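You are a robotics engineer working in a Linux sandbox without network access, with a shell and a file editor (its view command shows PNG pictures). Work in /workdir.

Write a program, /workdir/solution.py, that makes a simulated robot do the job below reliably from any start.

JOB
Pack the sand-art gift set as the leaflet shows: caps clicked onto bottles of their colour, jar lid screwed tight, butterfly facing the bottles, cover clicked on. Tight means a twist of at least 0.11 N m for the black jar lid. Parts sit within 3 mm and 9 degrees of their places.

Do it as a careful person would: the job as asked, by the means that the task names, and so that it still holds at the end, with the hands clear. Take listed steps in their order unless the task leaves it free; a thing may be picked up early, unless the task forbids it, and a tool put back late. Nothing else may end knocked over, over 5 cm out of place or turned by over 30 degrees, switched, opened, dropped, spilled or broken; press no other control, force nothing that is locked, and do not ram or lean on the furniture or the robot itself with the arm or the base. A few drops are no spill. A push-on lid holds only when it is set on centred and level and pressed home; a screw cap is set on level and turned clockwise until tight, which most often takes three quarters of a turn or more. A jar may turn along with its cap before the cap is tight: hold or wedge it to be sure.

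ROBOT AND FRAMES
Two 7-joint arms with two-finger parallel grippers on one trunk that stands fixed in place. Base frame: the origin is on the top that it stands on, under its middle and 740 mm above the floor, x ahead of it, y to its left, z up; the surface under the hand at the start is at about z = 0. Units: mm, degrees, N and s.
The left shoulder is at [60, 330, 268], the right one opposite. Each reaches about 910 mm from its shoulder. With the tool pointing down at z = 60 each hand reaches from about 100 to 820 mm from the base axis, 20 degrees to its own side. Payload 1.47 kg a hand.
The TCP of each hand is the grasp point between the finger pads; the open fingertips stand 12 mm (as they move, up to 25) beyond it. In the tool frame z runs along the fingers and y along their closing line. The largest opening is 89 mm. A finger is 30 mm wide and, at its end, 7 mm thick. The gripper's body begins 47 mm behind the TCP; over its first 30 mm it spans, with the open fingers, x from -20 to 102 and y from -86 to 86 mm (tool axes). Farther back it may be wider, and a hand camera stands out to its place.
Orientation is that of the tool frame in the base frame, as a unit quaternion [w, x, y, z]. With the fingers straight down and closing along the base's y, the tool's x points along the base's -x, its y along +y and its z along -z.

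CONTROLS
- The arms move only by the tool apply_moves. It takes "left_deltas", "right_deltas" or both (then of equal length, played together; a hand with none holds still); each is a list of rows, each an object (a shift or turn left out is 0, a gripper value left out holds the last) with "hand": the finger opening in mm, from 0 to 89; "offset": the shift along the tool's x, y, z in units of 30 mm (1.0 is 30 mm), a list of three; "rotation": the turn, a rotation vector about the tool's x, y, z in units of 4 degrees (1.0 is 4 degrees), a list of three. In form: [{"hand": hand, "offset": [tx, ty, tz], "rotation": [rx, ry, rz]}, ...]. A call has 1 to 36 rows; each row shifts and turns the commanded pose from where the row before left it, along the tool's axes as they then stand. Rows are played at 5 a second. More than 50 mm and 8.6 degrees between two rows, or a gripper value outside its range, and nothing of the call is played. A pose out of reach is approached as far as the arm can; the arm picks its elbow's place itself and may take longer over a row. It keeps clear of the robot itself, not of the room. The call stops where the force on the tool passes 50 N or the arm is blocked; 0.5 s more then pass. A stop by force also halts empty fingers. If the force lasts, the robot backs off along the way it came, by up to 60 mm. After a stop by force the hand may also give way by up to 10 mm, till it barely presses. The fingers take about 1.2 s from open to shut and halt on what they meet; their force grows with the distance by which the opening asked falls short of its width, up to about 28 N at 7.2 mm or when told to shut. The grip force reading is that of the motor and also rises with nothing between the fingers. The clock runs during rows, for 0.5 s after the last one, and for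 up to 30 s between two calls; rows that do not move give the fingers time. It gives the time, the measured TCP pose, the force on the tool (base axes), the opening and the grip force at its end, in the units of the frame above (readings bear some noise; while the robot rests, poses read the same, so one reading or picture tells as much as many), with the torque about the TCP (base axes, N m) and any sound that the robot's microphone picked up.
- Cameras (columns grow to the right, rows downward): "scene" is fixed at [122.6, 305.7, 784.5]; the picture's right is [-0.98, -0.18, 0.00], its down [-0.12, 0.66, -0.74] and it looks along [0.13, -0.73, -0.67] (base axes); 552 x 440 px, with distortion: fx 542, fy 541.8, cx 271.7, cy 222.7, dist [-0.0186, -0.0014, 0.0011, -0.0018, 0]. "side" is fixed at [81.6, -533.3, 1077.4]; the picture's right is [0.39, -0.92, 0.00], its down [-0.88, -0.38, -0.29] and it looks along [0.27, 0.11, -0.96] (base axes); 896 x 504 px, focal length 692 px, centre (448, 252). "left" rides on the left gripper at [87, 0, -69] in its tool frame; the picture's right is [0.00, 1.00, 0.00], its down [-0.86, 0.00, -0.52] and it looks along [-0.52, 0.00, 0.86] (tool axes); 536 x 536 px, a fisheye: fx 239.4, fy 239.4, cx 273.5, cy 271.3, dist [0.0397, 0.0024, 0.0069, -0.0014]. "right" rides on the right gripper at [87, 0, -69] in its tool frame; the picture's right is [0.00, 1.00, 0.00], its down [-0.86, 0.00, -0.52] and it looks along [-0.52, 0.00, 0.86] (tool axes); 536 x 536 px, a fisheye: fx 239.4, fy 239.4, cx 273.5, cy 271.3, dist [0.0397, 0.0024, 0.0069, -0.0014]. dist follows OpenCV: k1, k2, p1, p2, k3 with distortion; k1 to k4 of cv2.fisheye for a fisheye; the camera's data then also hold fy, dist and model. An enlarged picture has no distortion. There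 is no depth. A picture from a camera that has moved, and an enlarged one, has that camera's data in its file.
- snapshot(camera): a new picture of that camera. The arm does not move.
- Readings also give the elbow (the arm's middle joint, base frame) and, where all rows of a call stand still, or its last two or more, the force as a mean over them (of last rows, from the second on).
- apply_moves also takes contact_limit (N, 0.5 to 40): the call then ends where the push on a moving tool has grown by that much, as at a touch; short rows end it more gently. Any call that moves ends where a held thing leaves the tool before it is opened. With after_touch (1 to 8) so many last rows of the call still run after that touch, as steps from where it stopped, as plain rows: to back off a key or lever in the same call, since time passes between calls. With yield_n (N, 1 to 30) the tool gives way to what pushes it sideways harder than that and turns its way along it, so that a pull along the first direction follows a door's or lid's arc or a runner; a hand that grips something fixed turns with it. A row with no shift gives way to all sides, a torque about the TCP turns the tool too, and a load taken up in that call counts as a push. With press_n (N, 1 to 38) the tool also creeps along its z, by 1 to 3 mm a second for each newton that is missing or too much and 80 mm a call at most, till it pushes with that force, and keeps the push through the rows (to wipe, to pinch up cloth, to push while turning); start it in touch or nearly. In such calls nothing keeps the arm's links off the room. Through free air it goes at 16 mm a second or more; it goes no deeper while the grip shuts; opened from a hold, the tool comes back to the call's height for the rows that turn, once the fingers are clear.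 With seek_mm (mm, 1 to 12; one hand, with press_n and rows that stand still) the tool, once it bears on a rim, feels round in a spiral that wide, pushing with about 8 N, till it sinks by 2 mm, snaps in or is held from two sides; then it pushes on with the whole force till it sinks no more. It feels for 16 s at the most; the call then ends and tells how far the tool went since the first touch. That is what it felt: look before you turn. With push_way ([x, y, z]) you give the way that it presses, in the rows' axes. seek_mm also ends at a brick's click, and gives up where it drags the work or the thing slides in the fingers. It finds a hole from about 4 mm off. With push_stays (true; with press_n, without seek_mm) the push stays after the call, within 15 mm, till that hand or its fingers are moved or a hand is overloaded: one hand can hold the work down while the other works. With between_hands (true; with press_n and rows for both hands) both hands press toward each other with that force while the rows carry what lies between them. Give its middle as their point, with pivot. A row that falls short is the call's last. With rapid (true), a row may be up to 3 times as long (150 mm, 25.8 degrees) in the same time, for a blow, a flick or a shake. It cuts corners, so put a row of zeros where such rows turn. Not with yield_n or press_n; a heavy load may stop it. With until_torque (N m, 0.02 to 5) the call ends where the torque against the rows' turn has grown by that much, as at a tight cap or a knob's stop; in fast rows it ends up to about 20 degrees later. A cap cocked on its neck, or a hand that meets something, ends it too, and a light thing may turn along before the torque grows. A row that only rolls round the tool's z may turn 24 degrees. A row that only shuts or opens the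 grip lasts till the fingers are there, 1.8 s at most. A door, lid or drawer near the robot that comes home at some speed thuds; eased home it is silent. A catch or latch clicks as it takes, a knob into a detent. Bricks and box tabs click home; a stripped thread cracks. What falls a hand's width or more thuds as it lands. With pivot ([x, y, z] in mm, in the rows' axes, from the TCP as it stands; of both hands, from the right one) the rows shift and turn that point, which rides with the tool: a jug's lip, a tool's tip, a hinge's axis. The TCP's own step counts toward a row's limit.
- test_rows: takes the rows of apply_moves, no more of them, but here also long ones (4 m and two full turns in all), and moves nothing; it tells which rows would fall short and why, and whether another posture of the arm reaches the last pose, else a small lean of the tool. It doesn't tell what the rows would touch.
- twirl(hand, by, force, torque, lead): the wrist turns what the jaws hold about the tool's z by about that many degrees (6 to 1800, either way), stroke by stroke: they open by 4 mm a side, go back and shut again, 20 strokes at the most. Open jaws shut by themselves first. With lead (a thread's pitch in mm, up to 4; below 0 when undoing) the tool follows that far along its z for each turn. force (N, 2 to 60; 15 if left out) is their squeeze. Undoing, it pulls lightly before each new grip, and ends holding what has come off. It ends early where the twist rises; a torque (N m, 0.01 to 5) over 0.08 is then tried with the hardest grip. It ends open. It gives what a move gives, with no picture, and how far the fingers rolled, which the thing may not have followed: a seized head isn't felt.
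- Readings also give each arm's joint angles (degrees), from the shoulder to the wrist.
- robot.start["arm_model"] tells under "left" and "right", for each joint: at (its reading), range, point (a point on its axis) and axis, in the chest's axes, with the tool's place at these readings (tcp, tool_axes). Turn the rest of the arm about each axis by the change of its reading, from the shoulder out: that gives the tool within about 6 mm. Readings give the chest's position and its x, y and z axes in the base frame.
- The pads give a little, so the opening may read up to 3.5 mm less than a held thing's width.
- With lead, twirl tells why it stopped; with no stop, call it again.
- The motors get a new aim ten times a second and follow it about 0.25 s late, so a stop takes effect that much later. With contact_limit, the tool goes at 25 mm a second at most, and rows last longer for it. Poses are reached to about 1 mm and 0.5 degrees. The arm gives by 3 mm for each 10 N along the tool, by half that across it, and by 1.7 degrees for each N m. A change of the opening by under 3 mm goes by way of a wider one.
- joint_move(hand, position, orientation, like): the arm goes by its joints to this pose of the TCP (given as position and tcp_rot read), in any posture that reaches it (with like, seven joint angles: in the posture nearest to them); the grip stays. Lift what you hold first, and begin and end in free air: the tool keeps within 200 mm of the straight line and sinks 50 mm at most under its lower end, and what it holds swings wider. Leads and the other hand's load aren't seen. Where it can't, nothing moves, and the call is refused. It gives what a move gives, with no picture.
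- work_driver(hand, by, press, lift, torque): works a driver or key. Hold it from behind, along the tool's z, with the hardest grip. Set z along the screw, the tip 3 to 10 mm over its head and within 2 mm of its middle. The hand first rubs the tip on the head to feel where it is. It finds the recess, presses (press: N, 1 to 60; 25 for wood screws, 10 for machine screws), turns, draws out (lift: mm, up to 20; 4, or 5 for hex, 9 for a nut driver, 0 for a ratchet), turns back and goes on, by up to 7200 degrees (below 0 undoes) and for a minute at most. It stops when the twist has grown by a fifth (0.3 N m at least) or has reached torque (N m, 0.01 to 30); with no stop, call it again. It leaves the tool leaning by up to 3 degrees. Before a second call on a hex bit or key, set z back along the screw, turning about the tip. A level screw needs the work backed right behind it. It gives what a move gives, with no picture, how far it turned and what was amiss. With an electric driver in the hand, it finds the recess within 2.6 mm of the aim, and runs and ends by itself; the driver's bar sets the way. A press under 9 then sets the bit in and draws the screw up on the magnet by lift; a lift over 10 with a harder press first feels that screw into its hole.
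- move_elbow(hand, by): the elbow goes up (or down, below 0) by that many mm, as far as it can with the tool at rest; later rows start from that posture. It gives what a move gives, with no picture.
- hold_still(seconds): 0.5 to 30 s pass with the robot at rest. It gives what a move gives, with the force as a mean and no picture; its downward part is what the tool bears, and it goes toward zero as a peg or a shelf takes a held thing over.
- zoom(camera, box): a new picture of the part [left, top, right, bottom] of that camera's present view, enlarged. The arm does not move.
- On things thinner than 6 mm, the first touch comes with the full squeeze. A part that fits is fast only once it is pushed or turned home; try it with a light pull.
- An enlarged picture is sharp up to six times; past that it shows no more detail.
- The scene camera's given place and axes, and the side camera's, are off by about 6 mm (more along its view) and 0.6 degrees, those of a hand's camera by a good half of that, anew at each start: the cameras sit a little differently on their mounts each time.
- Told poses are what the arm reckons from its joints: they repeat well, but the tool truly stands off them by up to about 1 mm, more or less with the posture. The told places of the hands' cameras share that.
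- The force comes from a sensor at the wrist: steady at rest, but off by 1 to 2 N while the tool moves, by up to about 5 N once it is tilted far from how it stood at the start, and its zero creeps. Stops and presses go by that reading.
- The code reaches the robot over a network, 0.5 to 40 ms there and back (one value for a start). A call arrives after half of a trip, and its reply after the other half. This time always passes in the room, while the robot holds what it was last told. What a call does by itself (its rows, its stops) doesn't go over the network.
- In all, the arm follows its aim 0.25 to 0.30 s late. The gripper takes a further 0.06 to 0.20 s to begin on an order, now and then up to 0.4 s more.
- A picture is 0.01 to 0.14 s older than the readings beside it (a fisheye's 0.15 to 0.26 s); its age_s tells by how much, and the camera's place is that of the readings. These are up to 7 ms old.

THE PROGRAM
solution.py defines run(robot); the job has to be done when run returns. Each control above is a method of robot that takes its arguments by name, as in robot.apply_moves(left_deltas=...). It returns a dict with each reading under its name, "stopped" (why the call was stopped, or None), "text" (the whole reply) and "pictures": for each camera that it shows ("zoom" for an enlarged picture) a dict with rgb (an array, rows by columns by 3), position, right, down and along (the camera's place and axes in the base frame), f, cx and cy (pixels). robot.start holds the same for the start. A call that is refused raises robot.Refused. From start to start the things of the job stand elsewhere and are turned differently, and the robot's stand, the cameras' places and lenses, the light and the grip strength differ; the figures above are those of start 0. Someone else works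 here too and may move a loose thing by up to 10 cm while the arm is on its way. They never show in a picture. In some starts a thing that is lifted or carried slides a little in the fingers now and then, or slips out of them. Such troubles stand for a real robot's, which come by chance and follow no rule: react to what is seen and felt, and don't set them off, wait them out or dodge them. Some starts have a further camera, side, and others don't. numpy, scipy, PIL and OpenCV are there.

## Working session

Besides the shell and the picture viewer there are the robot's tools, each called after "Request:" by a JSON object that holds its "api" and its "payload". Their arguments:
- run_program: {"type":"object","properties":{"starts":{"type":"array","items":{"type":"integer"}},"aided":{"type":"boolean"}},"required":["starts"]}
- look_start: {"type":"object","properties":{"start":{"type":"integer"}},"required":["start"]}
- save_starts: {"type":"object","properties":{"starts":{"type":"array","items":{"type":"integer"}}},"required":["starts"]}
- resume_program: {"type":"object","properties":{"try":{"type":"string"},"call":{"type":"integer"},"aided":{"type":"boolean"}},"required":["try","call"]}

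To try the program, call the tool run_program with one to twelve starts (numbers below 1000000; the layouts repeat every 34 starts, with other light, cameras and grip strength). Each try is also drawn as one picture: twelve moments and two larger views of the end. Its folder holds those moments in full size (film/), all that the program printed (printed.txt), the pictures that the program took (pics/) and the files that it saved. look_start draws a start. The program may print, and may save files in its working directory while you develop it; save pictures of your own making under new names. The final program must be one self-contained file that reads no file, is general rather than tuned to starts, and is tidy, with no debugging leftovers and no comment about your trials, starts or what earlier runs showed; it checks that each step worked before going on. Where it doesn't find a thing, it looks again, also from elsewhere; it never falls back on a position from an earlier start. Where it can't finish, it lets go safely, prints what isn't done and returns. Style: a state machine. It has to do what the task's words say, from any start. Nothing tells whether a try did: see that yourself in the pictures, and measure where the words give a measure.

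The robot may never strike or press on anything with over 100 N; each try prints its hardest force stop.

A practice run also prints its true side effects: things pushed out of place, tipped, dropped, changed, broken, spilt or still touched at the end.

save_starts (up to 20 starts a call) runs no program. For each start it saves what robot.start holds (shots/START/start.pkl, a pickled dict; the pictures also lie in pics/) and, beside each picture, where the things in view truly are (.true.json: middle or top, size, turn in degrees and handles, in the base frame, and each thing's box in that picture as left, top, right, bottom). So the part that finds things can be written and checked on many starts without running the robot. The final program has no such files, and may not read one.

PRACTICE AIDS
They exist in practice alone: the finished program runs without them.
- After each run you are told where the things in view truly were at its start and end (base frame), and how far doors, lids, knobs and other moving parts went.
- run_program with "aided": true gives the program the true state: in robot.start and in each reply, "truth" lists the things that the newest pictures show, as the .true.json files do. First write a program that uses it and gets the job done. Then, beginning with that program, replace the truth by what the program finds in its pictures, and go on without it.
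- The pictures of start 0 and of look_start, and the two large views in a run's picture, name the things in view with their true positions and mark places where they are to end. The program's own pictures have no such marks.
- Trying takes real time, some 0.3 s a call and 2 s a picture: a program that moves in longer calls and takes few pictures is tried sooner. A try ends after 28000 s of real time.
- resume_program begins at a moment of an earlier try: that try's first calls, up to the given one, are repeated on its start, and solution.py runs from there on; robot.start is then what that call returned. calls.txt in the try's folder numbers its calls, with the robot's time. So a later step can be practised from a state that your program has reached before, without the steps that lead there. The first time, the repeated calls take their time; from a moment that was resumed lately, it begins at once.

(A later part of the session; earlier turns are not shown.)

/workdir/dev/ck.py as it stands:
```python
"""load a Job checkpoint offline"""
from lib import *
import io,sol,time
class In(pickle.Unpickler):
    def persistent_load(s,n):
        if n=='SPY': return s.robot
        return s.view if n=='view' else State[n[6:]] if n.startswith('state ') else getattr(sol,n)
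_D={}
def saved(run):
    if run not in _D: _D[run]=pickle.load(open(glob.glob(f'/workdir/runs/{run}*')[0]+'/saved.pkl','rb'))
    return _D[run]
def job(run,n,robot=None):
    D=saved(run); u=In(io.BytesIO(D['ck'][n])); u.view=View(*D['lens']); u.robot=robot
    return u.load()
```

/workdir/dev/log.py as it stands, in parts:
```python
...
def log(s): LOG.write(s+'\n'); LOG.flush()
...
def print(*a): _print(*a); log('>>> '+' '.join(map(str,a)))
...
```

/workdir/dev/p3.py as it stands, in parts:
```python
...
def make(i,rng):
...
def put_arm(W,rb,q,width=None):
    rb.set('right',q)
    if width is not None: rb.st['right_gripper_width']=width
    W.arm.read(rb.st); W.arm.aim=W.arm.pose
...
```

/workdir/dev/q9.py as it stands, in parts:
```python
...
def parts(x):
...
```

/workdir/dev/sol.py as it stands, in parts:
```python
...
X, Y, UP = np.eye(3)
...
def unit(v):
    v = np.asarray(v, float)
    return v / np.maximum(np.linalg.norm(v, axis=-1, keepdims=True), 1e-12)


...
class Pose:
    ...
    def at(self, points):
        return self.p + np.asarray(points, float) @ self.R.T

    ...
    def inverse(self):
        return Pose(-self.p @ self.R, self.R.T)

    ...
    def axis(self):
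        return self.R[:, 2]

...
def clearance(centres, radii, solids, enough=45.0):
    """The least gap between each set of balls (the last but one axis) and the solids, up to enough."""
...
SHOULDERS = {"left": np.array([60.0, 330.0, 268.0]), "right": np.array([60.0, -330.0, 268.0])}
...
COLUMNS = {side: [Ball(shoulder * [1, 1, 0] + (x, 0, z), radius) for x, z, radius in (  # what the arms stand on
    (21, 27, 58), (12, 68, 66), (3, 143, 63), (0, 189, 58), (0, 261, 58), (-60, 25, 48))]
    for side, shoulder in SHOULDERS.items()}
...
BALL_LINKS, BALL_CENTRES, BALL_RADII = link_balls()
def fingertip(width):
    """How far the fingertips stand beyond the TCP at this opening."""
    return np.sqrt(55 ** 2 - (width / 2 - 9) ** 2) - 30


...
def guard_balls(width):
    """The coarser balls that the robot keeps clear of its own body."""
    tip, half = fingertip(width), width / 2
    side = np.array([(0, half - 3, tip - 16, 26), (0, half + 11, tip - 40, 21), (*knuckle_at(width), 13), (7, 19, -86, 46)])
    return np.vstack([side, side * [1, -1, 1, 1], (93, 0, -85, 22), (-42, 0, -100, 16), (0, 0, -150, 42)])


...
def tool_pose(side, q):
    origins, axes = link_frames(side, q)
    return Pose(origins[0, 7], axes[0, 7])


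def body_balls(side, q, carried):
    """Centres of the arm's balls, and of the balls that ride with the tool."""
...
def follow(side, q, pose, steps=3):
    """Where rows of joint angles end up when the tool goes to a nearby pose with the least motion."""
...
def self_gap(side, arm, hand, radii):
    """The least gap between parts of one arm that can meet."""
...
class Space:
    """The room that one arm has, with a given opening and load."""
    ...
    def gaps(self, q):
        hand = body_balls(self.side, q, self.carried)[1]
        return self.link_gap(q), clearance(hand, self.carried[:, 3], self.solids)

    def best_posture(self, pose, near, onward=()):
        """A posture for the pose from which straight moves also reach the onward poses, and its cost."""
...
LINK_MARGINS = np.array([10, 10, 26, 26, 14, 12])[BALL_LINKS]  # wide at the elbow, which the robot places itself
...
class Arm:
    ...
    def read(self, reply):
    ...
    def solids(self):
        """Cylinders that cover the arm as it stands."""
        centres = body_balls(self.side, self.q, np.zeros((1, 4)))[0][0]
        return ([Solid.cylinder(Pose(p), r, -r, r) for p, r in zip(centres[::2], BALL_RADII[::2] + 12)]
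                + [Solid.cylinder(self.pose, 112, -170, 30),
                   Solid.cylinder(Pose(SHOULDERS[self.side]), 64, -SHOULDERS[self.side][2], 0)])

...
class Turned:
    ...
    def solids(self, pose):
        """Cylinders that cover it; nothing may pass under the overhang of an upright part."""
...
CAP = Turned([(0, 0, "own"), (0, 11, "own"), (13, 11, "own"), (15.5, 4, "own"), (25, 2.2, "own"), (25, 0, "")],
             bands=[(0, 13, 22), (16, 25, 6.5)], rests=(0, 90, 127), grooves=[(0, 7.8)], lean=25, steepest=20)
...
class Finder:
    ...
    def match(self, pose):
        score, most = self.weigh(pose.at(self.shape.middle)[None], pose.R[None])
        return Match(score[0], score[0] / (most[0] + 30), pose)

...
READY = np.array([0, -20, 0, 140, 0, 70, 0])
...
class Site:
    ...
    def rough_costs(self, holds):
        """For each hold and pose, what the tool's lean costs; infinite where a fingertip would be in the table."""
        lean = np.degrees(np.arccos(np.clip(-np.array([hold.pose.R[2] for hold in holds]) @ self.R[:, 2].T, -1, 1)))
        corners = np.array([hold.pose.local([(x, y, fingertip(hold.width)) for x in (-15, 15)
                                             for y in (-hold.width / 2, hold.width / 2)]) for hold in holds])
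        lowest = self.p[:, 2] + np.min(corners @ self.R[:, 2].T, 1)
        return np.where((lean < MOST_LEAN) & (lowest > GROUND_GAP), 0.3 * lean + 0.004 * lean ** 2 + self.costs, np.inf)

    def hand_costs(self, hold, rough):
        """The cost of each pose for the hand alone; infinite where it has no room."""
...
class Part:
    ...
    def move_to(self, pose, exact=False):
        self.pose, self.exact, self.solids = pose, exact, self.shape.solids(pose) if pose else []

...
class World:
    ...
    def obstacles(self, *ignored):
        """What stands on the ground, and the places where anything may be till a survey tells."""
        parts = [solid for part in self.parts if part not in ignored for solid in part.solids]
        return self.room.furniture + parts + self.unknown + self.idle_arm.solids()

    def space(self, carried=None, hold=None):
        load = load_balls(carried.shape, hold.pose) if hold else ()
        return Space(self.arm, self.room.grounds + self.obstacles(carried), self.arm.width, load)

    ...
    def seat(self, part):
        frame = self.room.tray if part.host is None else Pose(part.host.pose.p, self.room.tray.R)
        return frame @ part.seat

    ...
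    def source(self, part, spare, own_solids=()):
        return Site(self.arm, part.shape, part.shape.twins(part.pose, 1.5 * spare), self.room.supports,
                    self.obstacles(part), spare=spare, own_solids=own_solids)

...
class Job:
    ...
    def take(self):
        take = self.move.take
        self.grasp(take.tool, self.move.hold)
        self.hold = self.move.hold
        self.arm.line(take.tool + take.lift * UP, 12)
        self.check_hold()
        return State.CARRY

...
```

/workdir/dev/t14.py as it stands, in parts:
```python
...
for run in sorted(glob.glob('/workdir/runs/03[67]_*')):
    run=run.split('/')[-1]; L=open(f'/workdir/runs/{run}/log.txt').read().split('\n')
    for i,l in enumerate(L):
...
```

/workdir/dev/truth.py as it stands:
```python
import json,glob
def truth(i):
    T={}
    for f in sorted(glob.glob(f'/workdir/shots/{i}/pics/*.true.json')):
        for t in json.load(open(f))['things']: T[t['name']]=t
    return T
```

```bash
cd /workdir && ls runs/041_start284 | head; sed -n '388,393p;436,447p' runs/041_start284/calls.txt | cut -c1-330; cd dev; cat > t29.py <<'EOF'
from ck import *
for run,ns in (('041_start284',(388,392,443,445)),('041_start276',(324,326))):
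  for n in ns:
    J=job(run,n); a=J.arm
    print(run,n,J.state.name,a.q.round(),a.pose.p.round(),a.pose.axis.round(2),'w',a.width,a.squeeze,a.text[:100].replace('\n',' '))
    if J.state.name=='RECOVER':
        for q in a.trail: t=tool_pose('right',q); print('     ',q.round(),t.p.round(),t.axis.round(2))
    else: print('     hold',J.hold.pose.p.round(1),J.hold.pose.axis.round(2),J.hold.width,J.hold.cost, fingertip(J.hold.width))
EOF
python3 t29.py
```

```text
calls.txt
film
film.png
log.txt
pics
printed.txt
saved.pkl
solution.py
388 480.4 s hold_still
389 481.4 s joint_move
390 483.6 s joint_move
391 485.8 s joint_move
392 487.9 s joint_move
393 488.6 s apply_moves
436 555.0 s snapshot
437 556.0 s apply_moves
438 556.8 s apply_moves
439 558.9 s apply_moves
440 560.2 s apply_moves
441 561.2 s hold_still
442 562.6 s apply_moves
443 563.6 s hold_still
444 567.1 s joint_move
445 570.4 s joint_move
446 571.2 s apply_moves
447 571.9 s apply_moves
041_start284 388 CARRY [ -2. -23. -14. 168. -22.  65. -14.] [ 188. -420.   71.] [-0.51 -0.12 -0.85] w 21.7 27.8 time_s: 480.4 left_position: [362.6, 632.3, 335.3] left_tcp_rot: [-0.001, -0.706, 0.708, 0.002] left
     hold [ 1.1  0.  29.8] [ 0.17  0.   -0.98] 22 21.647039668081263 24.963624334645182
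041_start284 392 RECOVER [-16. -31.  -8. 164. -17.  64.  56.] [ 226. -447.  111.] [-0.33 -0.07 -0.94] w 0.0 21.8 time_s: 487.9 left_position: [362.6, 632.4, 335.3] left_tcp_rot: [-0.001, -0.706, 0.708, 0.002] left
      [ -2. -23. -14. 168. -22.  65. -14.] [ 189. -420.   71.] [-0.51 -0.13 -0.85]
      [ -2. -31. -13. 165. -20.  76. -15.] [ 189. -420.  111.] [-0.51 -0.13 -0.85]
      [-14. -31. -10. 164. -18.  65.  56.] [ 226. -447.  111.] [-0.33 -0.07 -0.94]
      [-27. -25.  -8. 167. -18.  44. 130.] [ 256. -490.   82.] [-0.15 -0.09 -0.98]
041_start284 443 CARRY [ -14.  -38.  -27.  174.  -24.   44. -113.] [ 250. -464.   83.] [-0. -0. -1.] w 22.0 27.8 time_s: 563.6 left_position: [362.5, 632.4, 335.4] left_tcp_rot: [-0.001, -0.706, 0.708, 0.002] left
     hold [-15.   0.  19.] [ 1.  0. -0.] 22 11.333333333333336 24.963624334645182
041_start284 445 RECOVER [ -14.  -38.  -28.  174.  -25.   44. -113.] [ 250. -464.   83.] [-0. -0. -1.] w 0.0 23.5 time_s: 570.4 left_position: [362.6, 632.4, 335.4] left_tcp_rot: [-0.001, -0.706, 0.708, 0.002] left
      [ -14.  -38.  -27.  174.  -24.   44. -113.] [ 250. -463.   83.] [-0. -0. -1.]
      [ -5.  -9. -20. 145. -16.  76.  28.] [ 255. -479.  125.] [-0.55  0.02 -0.83]
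      [  1.  26. -21. 119. -13.  98. 162.] [ 280. -489.  115.] [-0.91 -0.   -0.42]
      [ -4.  32. -23. 118. -15.  91. 158.] [ 266. -538.   79.] [-0.91  0.   -0.42]
041_start276 324 CARRY [  -0.   17.  -13.  126.  -52.   34. -118.] [ 543. -518.   85.] [ 0.1  -0.54 -0.84] w 7.2 27.2 time_s: 445.9 left_position: [363.7, 631.9, 335.4] left_tcp_rot: [-0.001, -0.706, 0.708, -0.001] lef
     hold [26.5  0.  33.1] [-0.77  0.   -0.64] 6.5 128.32063692554033 24.698606015144478
041_start276 326 RECOVER [  -1.   17.  -12.  126.  -52.   34. -118.] [ 544. -517.   84.] [ 0.1  -0.54 -0.84] w 0.0 22.6 time_s: 450.2 left_position: [363.7, 631.9, 335.4] left_tcp_rot: [-0.001, -0.706, 0.708, -0.001] lef
      [  -0.   17.  -13.  126.  -52.   34. -118.] [ 543. -517.   84.] [ 0.1  -0.54 -0.84]
      [  0.  -2.  -1. 126. -22.  81. -62.] [ 406. -419.  194.] [-0.38 -0.37 -0.84]
      [ -8.  14.   3. 130.  -4.  86.  -2.] [ 305. -363.   94.] [-0.77 -0.   -0.64]
```

```bash
cd /workdir && grep -l "left the tool" runs/*/log.txt | wc -l; grep -H -B6 "left the tool" runs/03[3-9]*/log.txt runs/04*/log.txt | grep -E "left the tool|grasp|CARRY|TAKE|INSERT" | cut -c1-200 | sed 's#runs/##; s#/log.txt##; s/stopped (right hand): the held thing//; s/; the commanded.*//' | head -90
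```

```text
10
033_start140-[322 p67 t445 cpu89] TAKE red cap
033_start140-  grasp err[0.4 1.4 0.8] tilt 35/36 width=5.60 wanted=6.50 force=[0.8 0.1 1.5]
033_start140-[329 p67 t454 cpu89] CARRY red cap
033_start140->>> CARRY, red cap: it slipped out of the fingers
033_start140:    !! apply_moves stopped: stopped in row 1 (right hand): the held thing left the tool
033_start145-[408 p85 t486 cpu55] TAKE pink cap
033_start145:    !! apply_moves stopped: stopped in row 1 (right hand): the held thing left the tool
036_start179-[412 p86 t510 cpu56] TAKE pink cap
036_start179:    !! apply_moves stopped: stopped in row 1 (right hand): the held thing left the tool
036_start179-[458 p97 t576 cpu69] TAKE pink cap
036_start179-  grasp err[ 1.1 -0.3 -0.3] tilt 0/0 width=21.60 wanted=22.00 force=[-0.4  0.5  0.6]
036_start179-[465 p97 t585 cpu69] CARRY pink cap
036_start179:    !! joint_move stopped:  left the tool
037_start210-[133 p32 t204 cpu57] TAKE yellow bottle
037_start210-  grasp err[-0.2 -0.3  0.1] tilt 0/0 width=27.60 wanted=28 force=[ 0.1 -0.1  0.3]
037_start210-[140 p32 t214 cpu57] CARRY yellow bottle
037_start210:    !! joint_move stopped:  left the tool
037_start221-[126 p32 t202 cpu52] TAKE red bottle
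037_start221-  grasp err[0.4 0.7 0. ] tilt 90/90 width=27.50 wanted=28 force=[-0.4  0.  -0.1]
037_start221->>> TAKE, red bottle: it slipped out of the fingers
037_start221:    !! apply_moves stopped: stopped in row 1 (right hand): the held thing left the tool
037_start221-[169 p43 t265 cpu70] TAKE red bottle
037_start221-  grasp err[ 1.2  1.  -0.2] tilt 90/90 width=27.50 wanted=28 force=[-0.5  0.1 -0.1]
037_start221->>> TAKE, red bottle: it slipped out of the fingers
037_start221:    !! apply_moves stopped: stopped in row 1 (right hand): the held thing left the tool
037_start237-[133 p32 t185 cpu39] TAKE green bottle
037_start237-  grasp err[-0.1 -0.1 -0.3] tilt 0/0 width=27.50 wanted=28 force=[0.1 0.2 0.3]
037_start237->>> TAKE, green bottle: it slipped out of the fingers
037_start237:    !! apply_moves stopped: stopped in row 1 (right hand): the held thing left the tool
037_start237-[860 p173 t1124 cpu150] TAKE funnel
037_start237-  grasp err[ 0.3 -1.1  0.2] tilt 0/1 width=39.60 wanted=40 force=[ 0.5 -0.4 -0.2]
037_start237-[867 p173 t1136 cpu150] CARRY funnel
037_start237:    !! joint_move stopped:  left the tool
041_start275-[589 p120 t744 cpu103] TAKE lid
041_start275-  grasp err[-0.3 -0.2  0.1] tilt 0/1 width=38.00 wanted=40.00 force=[-0.7 -0.2  3.2]
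041_start275:    !! apply_moves stopped: stopped in row 3 (right hand): the held thing left the tool
041_start275-[858 p164 t1115 cpu143] TAKE card
041_start275-  grasp err[-1.2  0.  -0.5] tilt 0/0 width=11.90 wanted=12.00 force=[-1.  -0.9 -0.4]
041_start275:    !! apply_moves stopped: stopped in row 5 (right hand): the held thing left the tool
041_start276-[317 p67 t437 cpu84] TAKE red cap
041_start276-  grasp err[0.9 0.1 1.1] tilt 35/36 width=7.20 wanted=6.50 force=[ 0.1 -0.5  1.5]
041_start276-[324 p67 t446 cpu84] CARRY red cap
041_start276:    !! joint_move stopped:  left the tool
041_start281-[804 p157 t1062 cpu130] TAKE cover
041_start281-  grasp [421.   82.9  12.3] tilt 0 width=16.00 wanted=16.00 force=[0.3 0.7 1.2]
041_start281->>> TAKE, cover: it slipped out of the fingers
041_start281:    !! apply_moves stopped: stopped in row 1 (right hand): the held thing left the tool
041_start284-[382 p77 t472 cpu63] TAKE green cap
041_start284-  grasp err[3.9 1.3 3.2] tilt 41/89 width=21.70 wanted=22 force=[ 0.6 -0.8 -1.9]
041_start284-[388 p77 t480 cpu63] CARRY green cap
041_start284:    !! joint_move stopped:  left the tool
041_start284-[436 p90 t555 cpu82] TAKE green cap
041_start284-  grasp err[0.1 0.5 0.9] tilt 90/92 width=22.00 wanted=22 force=[ 0.7 -0.6 -0.6]
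041_start284-[443 p90 t564 cpu82] CARRY green cap
041_start284:    !! joint_move stopped:  left the tool
```

```bash
cd /workdir && awk '/PLAN blue cap/{f=1} f' runs/041_start286/log.txt | grep -E "plan |>>>|!!" | cut -c1-170 | uniq -c | head -50; awk '/PLAN lid/{f=1} f' runs/041_start275/log.txt | grep -v "^    [a-z]* *[a-z]* \[" | cut -c1-200 | head -70; cd dev;  cat > t30.py <<'EOF'
from ck import *
D=saved('041_start286')
for n in D['ck']:
    J=job('041_start286',n); a=J.arm
    if J.state.name=='RECOVER' and J.part.name=='blue cap':
        t=J.move.take; sp=Space(a,J.world.room.grounds+J.world.obstacles(),t.opening)
        arm,hand=body_balls('right',np.array([a.q,a.goal]),sp.guard)
        print(n,'at',a.q.round(),a.pose.p.round(),'goal',a.goal.round(),tool_pose('right',a.goal).p.round(),t.tool.axis.round(2),a.self_margin,'self',self_gap('right',arm,hand,sp.guard[:,3]).round(1),'col',clearance(hand,sp.guard[:,3],COLUMNS['right']).round(1))
EOF
python3 t30.py
```

```text
      1   plan move=c293 h143 w6 p30 t30/30 r71/6 lift50/40 open16 stage0[ -60. -195.   12.] doubtful=None
      9     !! joint_move refused: it found no way there; nothing moved
      1 >>> APPROACH, blue cap: the arm does not get there
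      1   plan move=c344 h143 w6 p30 t30/30 r123/6 lift50/40 open16 stage0[ -60. -195.   12.] doubtful=brush
      1   plan move=c344 h143 w6 p30 t30/30 r123/6 lift50/40 open16 stage0[ -60. -195.   12.] doubtful=None
      8     !! joint_move refused: it found no way there; nothing moved
      1 >>> APPROACH, blue cap: the arm does not get there
      1   plan move=c393 h143 w6 p30 t30/30 r179/6 lift50/40 open16 stage0[ -60. -195.   12.] doubtful=brush
      1   plan move=c391 h143 w6 p30 t30/30 r179/6 lift50/40 open16 stage0[ -60. -195.   12.] doubtful=None
      6     !! joint_move refused: it found no way there; nothing moved
      1 >>> APPROACH, blue cap: the arm does not get there
      1   plan move=c416 h133 w6 p50 t50/50 r174/27 lift40/40 open12 stage0[  15. -195.   12.] doubtful=funnel
      1   plan move=c416 h133 w6 p50 t50/50 r174/27 lift40/40 open12 stage0[  15. -195.   12.] doubtful=brush
      1   plan move=c416 h133 w6 p50 t50/50 r174/27 lift40/40 open12 stage0[  15. -195.   12.] doubtful=None
      7     !! joint_move refused: it found no way there; nothing moved
      1 >>> APPROACH, blue cap: the arm does not get there
      1   plan move=c466 h133 w6 p50 t50/50 r223/30 lift40/40 open12 stage0[ -60. -195.   12.] doubtful=funnel
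      1   plan move=c466 h133 w6 p50 t50/50 r223/30 lift40/40 open12 stage0[ -60. -195.   12.] doubtful=brush
      1   plan move=c466 h133 w6 p50 t50/50 r223/30 lift40/40 open12 stage0[ -60. -195.   12.] doubtful=None
      8     !! joint_move refused: it found no way there; nothing moved
      1 >>> APPROACH, blue cap: the arm does not get there
      1   plan move=c482 h143 w6 p30 t30/30 r275/6 lift40/40 open16 stage0[ -60. -195.   12.] doubtful=None
      7     !! joint_move refused: it found no way there; nothing moved
      1 >>> APPROACH, blue cap: the arm does not get there
      1   plan move=c500 h143 w6 p30 t30/30 r284/6 lift50/40 open16 stage0[ -60. -195.   12.] doubtful=brush
      1   plan move=c497 h143 w6 p30 t30/30 r284/6 lift50/40 open16 stage0[ -60. -195.   12.] doubtful=None
      7     !! joint_move refused: it found no way there; nothing moved
      1 >>> APPROACH, blue cap: the arm does not get there
      1   plan move=c633 h143 w6 p10 t10/10 r456/7 lift40/40 open16 stage0[ -60. -195.   12.] doubtful=brush
      1   plan move=c633 h143 w6 p10 t10/10 r456/7 lift40/40 open16 stage0[ -60. -195.   12.] doubtful=None
      1 >>> APPROACH, blue cap: no free way for the arm
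      1 >>> Not done: blue cap, pink cap, jar, lid, funnel, tube, brush, card, cover
[583 p118 t730 cpu95] PLAN lid
  plan move=c253 h102 w40 p30 t30/30 r74/7 lift40/40 open48 stage0[ -90. -195.   12.] doubtful=None
[583 p118 t730 cpu102] APPROACH lid
  refit err[-0.3 -0.2  0.1] tilt 0/0 edges=0.93 paint=0.82 shift=[ 0.06  0.23 -0.04]
  gone shares={'tube': 0.75, 'brush': 0.0}
[589 p120 t744 cpu103] TAKE lid
  grasp err[-0.3 -0.2  0.1] tilt 0/1 width=38.00 wanted=40.00 force=[-0.7 -0.2  3.2]
    !! apply_moves stopped: stopped in row 3 (right hand): the held thing left the tool; the commanded pose is now the measured one
>>> TAKE, lid: it slipped out of the fingers
[596 p120 t752 cpu103] RECOVER lid
[597 p120 t753 cpu103] SURVEY lid
[621 p127 t780 cpu110] CHOOSE lid
[621 p127 t780 cpu110] INSPECT lid
  inspect err[-0.7  0.1  0.3] tilt 1/0 edges=0.88 paint=0.52
  settled err[-0.7 -0.   0.1] tilt 0/0 
[628 p129 t797 cpu112] PLAN lid
  plan move=c647 h118 w39 p15 t15/15 r479/10 lift40/40 open47 stage0[ -90. -195.   12.] doubtful=None
[628 p129 t797 cpu116] APPROACH lid
  refit err[-0.6  0.   0.1] tilt 0/0 edges=0.95 paint=0.86 shift=[ 0.11  0.03 -0.03]
  gone shares={'tube': 0.68, 'brush': 0.0}
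[639 p131 t820 cpu118] TAKE lid
  grasp err[ 0.4 -1.   0.1] tilt 0/0 width=38.00 wanted=39.00 force=[-0.7 -0.7  0.1]
[646 p131 t829 cpu118] CARRY lid
>>> CARRY, lid: no free way for the arm
[646 p131 t829 cpu121] RECOVER lid
[647 p131 t832 cpu121] CARRY lid
>>> CARRY, lid: no free way for the arm
[647 p131 t832 cpu124] RECOVER lid
[648 p131 t835 cpu124] CARRY lid
>>> CARRY, lid: no free way for the arm
[648 p131 t835 cpu126] RECOVER lid
[649 p131 t838 cpu126] CARRY lid
  in hand err[ 0.1 -7.5  4. ] tilt 0/62 unmoved=0.44 share=0.77 paint=0.92 x=[ 0.6  -0.12 -3.82 -0.14 -1.39 -0.04]
[657 p132 t852 cpu128] SET_DOWN lid
>>> SET_DOWN, lid: something is in the way
[660 p132 t857 cpu128] RECOVER lid
[661 p132 t859 cpu128] CARRY lid
  in hand err[-6.5  3.8  0.2] tilt 0/64 unmoved=0.82 share=0.73 paint=0.80 x=[ 1.   -0.16 -1.23 -0.1  -4.22 -0.04]
[665 p133 t863 cpu129] SET_DOWN lid
[668 p133 t868 cpu129] RELEASE lid
[670 p133 t871 cpu129] CHOOSE lid
[670 p133 t871 cpu129] INSPECT lid
  inspect err[-0.1  0.2  0.1] tilt 1/0 edges=0.89 paint=0.55
  settled err[-0.1  0.2  0.1] tilt 0/0 
[677 p135 t878 cpu130] PLAN lid
  plan move=c65 h10 w40 p0 t0/0 r41/9 lift40/50 open50 seat doubtful=None
[677 p135 t878 cpu131] APPROACH lid
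  refit err[-0.3  0.6  0.1] tilt 0/0 edges=0.92 paint=0.19 shift=[-0.19  0.41 -0.07]
[682 p136 t885 cpu131] TAKE lid
  grasp err[-1.3  0.6  0.1] tilt 0/0 width=39.60 wanted=40.40 force=[-0.5 -0.4 -0.3]
[689 p136 t894 cpu131] CARRY lid
  in hand err[-0.6 -0.8 -0.3] tilt 0/0 unmoved=0.95 share=0.95 paint=0.94 x=[ 0.27 -0.07 -0.89  0.03  0.06 -0.  ]
[693 p137 t898 cpu132] INSERT lid
  in hand err[-0.7 -0.7  0.5] tilt 0/0 unmoved=0.95 share=0.95 paint=0.92 x=[ 0.1  -0.07 -0.79  0.03 -0.04  0.  ]
  seat share=0.87 x=[0.82 0.47]
  insert err[-1.2 -0.2 -0. ] tilt 0/0 short=3.99 force=[ 0.  -0.2  0.6] sounds=
[702 p138 t908 cpu132] RELEASE lid
[704 p138 t910 cpu132] SCREW lid
  refit err[-0.4  0.3 -0.1] tilt 0/0 edges=0.97 paint=0.92 shift=[ 1.03  1.08 -0.02]
  grasp err[-1.4  0.3 -0.1] tilt 0/0 width=39.90 wanted=40.40 force=[-1.1 -0.5  0.1]
  stroke press=[ -0.  -0. -10.] until=0.07 turned=150.19 twist=0.04 force=[-4.4 -1.8 10.7] dz=[ 0.73  0.42 -1.39] q7=77.50 reached=False
  stroke press=[ -0.  -0. -10.] until=0.07 turned=149.72 twist=0.03 force=[-2.3 -2.8 10.2] dz=[ 0.73  0.02 -0.89] q7=76.80 reached=False
  stroke press=[ -0.  -0. -10.] until=0.07 turned=150.19 twist=0.03 force=[-2.4 -2.5 10.2] dz=[ 0.73  0.22 -2.99] q7=77.40 reached=False
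    !! apply_moves stopped: stopped in row 16 (right hand): the torque grew by the amount asked; the commanded pose is now the measured one
  stroke press=[ -0.  -0. -10.] until=0.07 turned=86.07 twist=0.01 force=[-1.  -0.8  0.8] dz=[ 0.23  0.12 -2.89] q7=13.40 reached=True
    !! apply_moves stopped: stopped in row 12 (right hand): the torque grew by the amount asked; the commanded pose is now the measured one
  stroke press=[ 15.     0.05 -15.  ] until=0.21 turned=20.36 twist=0.02 force=[-2.3 -1.1  1.1] dz=[ 2.13  0.32 -2.01] q7=-52.80 reached=True
[738 p139 t984 cpu132] CHECK lid
  refit err[-0.9 -1.1 -0.8] tilt 1/0 edges=0.93 paint=0.95 shift=[ 1.52  0.71 -0.75]
  packed err[-2.5 -1.8 -0. ] tilt 0/0 
471 at [ 12. -40.  14. 169.  12.  80.  15.] [ 154. -264.  112.] goal [ 17. -39.  21. 172.  11.  76. -10.] [ 145. -270.   93.] [-0.41 -0.28 -0.87] -2.0 self [12.9 -0.7] col [12.9 -0.7]
518 at [ -6. -48.  46. 170.  27.  82. -24.] [ 149. -264.   96.] goal [ -7. -49.  48. 171.  27.  82. -26.] [ 146. -270.   93.] [-0.42 -0.27 -0.87] -2.0 self [ 5.8 -0.5] col [ 5.8 -0.5]
561 at [ 33. -35.   1. 168.   2.  76.   5.] [ 159. -257.  106.] goal [ 36. -37.   2. 172.  -0.  75.  -2.] [ 145. -270.   93.] [-0.39 -0.31 -0.87] -2.0 self [20.1 -0. ] col [20.1 -0. ]
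611 at [ 16. -21.  56. 162.  -1.  77. 143.] [ 151. -254.   94.] goal [ 12. -20.  61. 163.   1.  75. 158.] [ 141. -263.   80.] [-0.07 -0.76 -0.64] -2.0 self [12.2 -2. ] col [12.2 -2. ]
662 at [ -6. -42.  80. 161.  20.  80. 131.] [ 147. -258.   87.] goal [ -8. -43.  83. 162.  21.  80. 138.] [ 142. -263.   80.] [-0.14 -0.75 -0.64] -2.0 self [ 5.  -1.8] col [ 5.  -1.8]
699 at [ 44. -35.  -1. 172.  -5.  73. -14.] [ 152. -266.   91.] goal [ 42. -35.  -2. 173.  -4.  72.  -2.] [ 145. -269.   83.] [-0.36 -0.35 -0.87] -2.0 self [ 5.  -1.9] col [ 5.  -1.9]
741 at [ 13. -38.  27. 168.  13.  77. -20.] [ 155. -259.  103.] goal [  9. -42.  33. 172.  17.  77. -18.] [ 145. -270.   93.] [-0.39 -0.31 -0.87] -2.0 self [16.3 -0.2] col [16.3 -0.2]
```

```bash
cd /workdir/dev && cat > t27.py <<'EOF'
from p3 import *
import sol
i,k=14,8
rng=np.random.default_rng(i); W,rb=make(i,rng); W.unknown=[]
for p in W.parts[:k]: p.move_to(W.seat(p)); p.packed=True
p=W.parts[k]; print(i,p.name,p.pose.p)
put_arm(W,rb,READY*1.+[0,0,0,-20,0,0,0],0)
W.arm.self_margin=-2
pin=len(sys.argv)>1
swept = [solid for depth in (0, 6, 12) for solid in p.shape.solids(p.pose + -depth * UP)]
src=W.source(p,8.,swept) if pin else W.source(p,5.); holds=CAP.pinches if pin else CAP.holds; rough=src.rough_costs(holds); res=[]
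for h,r in zip(holds,rough):
    if not np.isfinite(r).any(): continue
    c=src.hand_costs(h,r); g=guard_balls(h.width+src.spare)
    for j in np.nonzero(np.isfinite(c))[0]:
        tool=src.poses[j]@h.pose.inverse()
        gap=clearance(tool.at(g[:,:3]),g[:,3],COLUMNS['right'])
        if gap>0: res.append((float(gap),h,j,c[j],tool))
res.sort(key=lambda r:-r[0]); print(len(res)); n=0
for gap,h,j,c,tool in res[:60]:
    sp=Space(W.arm,src.grounds+src.solids,h.width+src.spare); q,cost=sp.best_posture(tool,READY)
    g=guard_balls(h.width+src.spare); away=unit((tool.p-SHOULDERS['right'])*[1,1,0])
    gl=[[round(float(clearance((tool+l*(UP+s*away)).at(g[:,:3]),g[:,3],COLUMNS['right']))) for l in (10,20,30,40)] for s in (0,0.3)]
    if q is not None and n<16: n+=1; print(round(gap,1),round(h.cost),h.width,h.pose.p.round(),round(c),tool.axis.round(2),round(cost),q.round(),gl)
EOF
(python3 t27.py > /tmp/a.txt 2>&1 & python3 t27.py pin > /tmp/b.txt 2>&1; wait); cat /tmp/a.txt /tmp/b.txt
```

```text
14 blue cap [ 140. -274.    0.]
46
6.5 151 6.5 [-5.  0. 43.] 15 [-0.07 -0.16 -0.98] 312 [ 63.  -5. -12. 164. 172. -31. 170.] [[8, 6, 5, 5], [11, 12, 14, 17]]
5.7 151 6.5 [-5.  0. 43.] 17 [-0.09 -0.15 -0.98] 323 [ 110.  -10.  -58.  165.  162.  -32. -170.] [[7, 6, 5, 5], [10, 12, 14, 17]]
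5.6 151 6.5 [-5.  0. 43.] 18 [-0.04 -0.17 -0.98] 312 [ 60.  -6.  -7. 165. 171. -30. 166.] [[6, 5, 4, 4], [9, 11, 13, 16]]
5.5 151 6.5 [-5.  0. 43.] 18 [-0.17 -0.04 -0.98] 320 [  83.   -7.  -52.  163.  174.  -31. -158.] [[7, 6, 5, 5], [10, 12, 14, 17]]
5.1 151 6.5 [-5.  0. 43.] 19 [-0.11 -0.14 -0.98] 324 [ 105.   -9.  -56.  164.  165.  -32. -170.] [[6, 7, 6, 6], [9, 13, 15, 18]]
5.0 151 6.5 [-5.  0. 43.] 19 [-0.17 -0.02 -0.98] 321 [  86.  -10.  -57.  164.  172.  -31. -150.] [[6, 5, 4, 4], [9, 11, 13, 16]]
5.0 151 6.5 [-5.  0. 43.] 20 [-0.16 -0.07 -0.98] 322 [  86.   -7.  -52.  163.  173.  -31. -162.] [[6, 7, 6, 6], [9, 13, 15, 18]]
4.8 151 6.5 [-5.  0. 43.] 20 [-0.12 -0.12 -0.98] 324 [  97.   -7.  -54.  163.  169.  -32. -170.] [[6, 8, 7, 7], [9, 14, 16, 19]]
4.7 151 6.5 [-5.  0. 43.] 23 [-0.15 -0.09 -0.98] 323 [  88.   -7.  -51.  163.  173.  -31. -166.] [[6, 7, 6, 6], [9, 13, 15, 18]]
4.6 151 6.5 [-5.  0. 43.] 21 [-0.14 -0.11 -0.98] 323 [  88.   -6.  -48.  163.  172.  -31. -170.] [[6, 8, 7, 7], [9, 14, 16, 19]]
4.4 135 6.5 [-5.  0. 40.] 25 [-0.02 -0.17 -0.98] 310 [ 57.  -5.  -1. 165. 171. -29. 162.] [[3, 3, 3, 3], [6, 8, 12, 14]]
4.1 143 6.5 [-5.  0. 42.] 24 [-0.02 -0.17 -0.98] 312 [ 58.  -6.  -1. 165. 171. -30. 162.] [[3, 3, 3, 3], [6, 8, 12, 15]]
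3.9 151 6.5 [-5.  0. 43.] 23 [-0.17  0.   -0.98] 313 [   2.   -5.   16.  164. -171.  -31. -170.] [[5, 4, 3, 3], [8, 10, 12, 15]]
3.9 151 6.5 [-5.  0. 43.] 22 [-0.02 -0.17 -0.98] 313 [ 58.  -6.  -2. 165. 171. -30. 162.] [[3, 3, 3, 3], [6, 8, 12, 15]]
3.7 145 6.5 [-2.  0. 43.] 24 [-0.07 -0.16 -0.98] 317 [ 62.  -6. -12. 165. 172. -31. 170.] [[5, 3, 2, 2], [8, 9, 11, 14]]
3.4 141 6.5 [ 2.  0. 41.] 30 [-0.04 -0.34 -0.94] 327 [ 67.   6.  -4. 159. 169. -35. 170.] [[4, 3, 2, 1], [7, 9, 11, 13]]
14 blue cap [ 140. -274.    0.]
2
1.4 141 17.0 [-12.  -2.  39.] 37 [ 0.2  -0.28 -0.94] 314 [  93.    1.   -5.  166.  156.  -31. -106.] [[1, 1, 3, 6], [3, 6, 10, 16]]
1.1 141 17.0 [-4. -2. 39.] 34 [ 0.14 -0.31 -0.94] 315 [  56.    2.   25.  165.  159.  -33. -102.] [[2, 1, 0, 0], [5, 7, 9, 12]]
```

```bash
cd /workdir/dev && cat > t31.py <<'EOF'
from ck import *
import os,re,ck
for d in sorted(glob.glob('/workdir/runs/03[678]_*')+glob.glob('/workdir/runs/041_*')):
    run=os.path.basename(d)
    if not os.path.exists(d+'/saved.pkl'): continue
    L=open(d+'/log.txt').read().split('\n')
    D=saved(run)
    for k,l in enumerate(L):
        m=re.match(r'\[(\d+) .*\] (TAKE|RECOVER|CARRY)',l)
        if not m or int(m[1]) not in D['ck']: continue
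        if m[2]=='RECOVER' and 'not get there' not in L[k-1]: continue
        try: J=job(run,int(m[1]))
        except Exception as e: continue
        a=J.arm; q=a.goal if m[2]=='RECOVER' else a.q
        if J.move is None or J.move.take is None: continue
        g=guard_balls(J.move.take.opening)
        if m[2]=='CARRY':
            if not L[k-1].startswith('  grasp'): continue
            q=follow('right',q,J.move.take.tool)[0]
        arm,hand=body_balls('right',q,g); s=self_gap('right',arm,hand,g[:,3])[0]; c=clearance(hand,g[:,3],COLUMNS['right'])[0]
        if s<9 or m[2]=='RECOVER': print(run,m[1],{'CARRY':'bottom ok','TAKE':'joint ok'}.get(m[2],'REFUSED'),J.part.name,q.round(),'self',s.round(1),'col',c.round(1),'m',getattr(a,'self_margin',None))
    ck._D.clear()
EOF
python3 t31.py
```

```text
036_start184 433 joint ok blue cap [ 48. -42.  26. 177.   3.  69. 150.] self 3.4 col 3.4 m 1.0
036_start184 440 bottom ok blue cap [ 44. -29.  30. 179.   3.  55. 153.] self 2.0 col 2.0 m 1.0
037_start213 490 bottom ok jar [ -1. -18.   0. 173.  -2.  55.  -2.] self 7.4 col 7.4 m 5.0
038_start257 551 REFUSED lid [ 28. -48.  35. 178.  26.  69. -18.] self 18.7 col 18.7 m 5.0
038_start262 529 joint ok lid [ 16. -31.  23. 172.  14.  68.  -6.] self 7.0 col 7.0 m 5.0
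038_start262 535 bottom ok lid [ 15. -19.  25. 173.  14.  55.  -4.] self 7.1 col 7.1 m 5.0
038_start267 519 REFUSED lid [ -9. -49.  35. 178.  26.  70. -18.] self 13.2 col 13.2 m 5.0
038_start267 562 bottom ok lid [  7. -17.   6. 173.   6.  54.   2.] self 7.5 col 7.5 m 5.0
041_start275 589 joint ok lid [  5. -32.  10. 174.   4.  68.  -6.] self -1.3 col -1.3 m -2.0
041_start275 639 joint ok lid [ 102.   26. -109.  162. -152.  -46.  139.] self 3.0 col 3.0 m 1.0
041_start275 646 bottom ok lid [  80.   20.  -85.  162. -150.  -35.  140.] self 2.0 col 2.0 m 1.0
041_start286 471 REFUSED blue cap [ 17. -39.  21. 172.  11.  76. -10.] self -0.7 col -0.7 m -2.0
041_start286 518 REFUSED blue cap [ -7. -49.  48. 171.  27.  82. -26.] self -0.5 col -0.5 m -2.0
041_start286 561 REFUSED blue cap [ 36. -37.   2. 172.  -0.  75.  -2.] self -0.0 col -0.0 m -2.0
041_start286 611 REFUSED blue cap [ 12. -20.  61. 163.   1.  75. 158.] self -2.0 col -2.0 m -2.0
041_start286 662 REFUSED blue cap [ -8. -43.  83. 162.  21.  80. 138.] self -1.8 col -1.8 m -2.0
041_start286 699 REFUSED blue cap [ 42. -35.  -2. 173.  -4.  72.  -2.] self -1.9 col -1.9 m -2.0
041_start286 741 REFUSED blue cap [  9. -42.  33. 172.  17.  77. -18.] self -0.2 col -0.2 m -2.0
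```

```bash
cd /workdir/dev && cat > t32.py <<'EOF'
from ck import *
import ck
for run,n in (('041_start284',105),('041_start283',407),('041_start283',441),('041_start275',646),('041_start286',None)):
    D=saved(run)
    if n is None: n=[k for k in D['ck'] if job(run,k).state.name in('FINISH',)][0]
    J=job(run,n); a=J.arm; W=J.world
    sp=W.space(J.part,J.hold) if J.hold else W.space()
    goal=J.move.put.posture if J.hold else J.move.take.posture
    print(run,n,J.state.name,a.q.round(),goal.round(),a.pose.p.round(),a.self_margin,np.round(sp.gaps(np.array([a.q,goal]))).tolist())
    Q=np.linspace(a.q,goal,21); arm,hand=body_balls('right',Q,sp.guard)
    print('  room',np.round(clearance(arm,BALL_RADII+LINK_MARGINS,sp.solids)).astype(int).tolist())
    print('  self',np.round(self_gap('right',arm,hand,sp.guard[:,3])).astype(int).tolist())
    print('  hand',np.round(sp.gaps(Q)[1]).astype(int).tolist())
    t=time.time()
    for _ in range(20): sp.gaps(Q)
    print('  ms',(time.time()-t)*50)
    ck._D.clear()
EOF
python3 t32.py
```

```text
041_start284 105 RECOVER [ -9.  29. -19. 104.  12.  49. -54.] [ 13.  -8.  -5. 144.  -1.  43. -66.] [ 569. -575.   85.] 5.0 [[20.0, 40.0], [12.0, 19.0]]
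  room [20, 34, 44, 43, 45, 45, 45, 45, 45, 45, 45, 45, 45, 45, 45, 45, 45, 45, 45, 45, 45]
  self [45, 45, 45, 45, 45, 45, 45, 45, 45, 45, 45, 45, 45, 45, 45, 45, 45, 45, 45, 45, 45]
  hand [12, -7, -28, -33, -27, -21, -14, -6, 3, 12, 21, 28, 36, 37, 36, 35, 36, 37, 37, 28, 19]
  ms 2.529442310333252
041_start283 407 RECOVER [ -28.  -12.   24.  166.  -50.   54. -138.] [-19. -17.  -7. 165. 139. -27.  86.] [ 254. -484.   70.] 5.0 [[40.0, 30.0], [25.0, 9.0]]
  room [45, 45, 45, 45, 45, 45, 45, 45, 45, 45, 45, 36, 23, 12, 3, -1, -2, 1, 8, 19, 32]
  self [45, 45, 45, 45, 45, 45, 45, 45, 45, 45, 45, 45, 45, 45, 45, 45, 45, 45, 45, 45, 35]
  hand [25, 13, 2, -4, -4, -2, -5, 1, -9, 0, -9, -4, -37, -55, -58, -46, -44, -46, -33, -14, 9]
  ms 2.893495559692383
041_start283 441 RECOVER [ -32.  -19.   23.  168.  -46.   51. -133.] [-48. -11.  20. 159. 151. -28.  66.] [ 252. -493.   82.] 5.0 [[40.0, 29.0], [23.0, 8.0]]
  room [45, 45, 45, 45, 45, 45, 45, 45, 45, 35, 21, 8, -3, -12, -16, -18, -15, -8, 2, 15, 30]
  self [45, 45, 45, 45, 45, 45, 45, 45, 45, 45, 45, 45, 45, 45, 45, 45, 45, 45, 45, 45, 34]
  hand [23, 24, 15, 12, 6, 9, 3, -1, -8, 13, 0, -41, -70, -86, -85, -70, -64, -61, -45, -21, 8]
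  ms 2.510404586791992
041_start275 646 RECOVER [ 103.   25. -109.  162. -153.  -45.  140.] [-21. -11.  23. 153.  -4.  50. -26.] [ 167. -316.   69.] 1.0 [[-16.0, 39.0], [21.0, 22.0]]
  room [45, 45, 45, 45, 45, 45, 45, 45, 45, 40, 33, 28, 23, 20, 17, 16, 17, 19, 24, 31, 39]
  self [-15, 13, 45, 45, 45, 45, 45, 45, 45, 45, 45, 45, 45, 45, 45, 45, 45, 45, 45, 45, 45]
  hand [21, 1, -17, -31, -41, -48, -52, -53, -52, -48, -43, -36, -28, -26, -23, -15, -7, 1, 9, 16, 22]
  ms 3.6597490310668945
041_start286 782 FINISH [ 21. -14.  24. 144.   2.  82.  46.] [  85.  -21.  -45.  163.  164.  -42. -146.] [ 228. -175.  150.] 5.0 [[40.0, 0.0], [45.0, 32.0]]
  room [45, 45, 45, 45, 45, 45, 45, 45, 45, 45, 45, 45, 45, 41, 37, 34, 30, 27, 24, 21, 19]
  self [45, 45, 45, 45, 45, 45, 45, 45, 45, 45, 45, 45, 45, 45, 45, 45, 45, 45, 45, 39, 5]
  hand [45, 45, 45, 44, 43, 40, 43, 45, 45, 42, 41, 44, 32, 30, 10, 6, 23, 20, 4, 11, 32]
  ms 5.230057239532471
```

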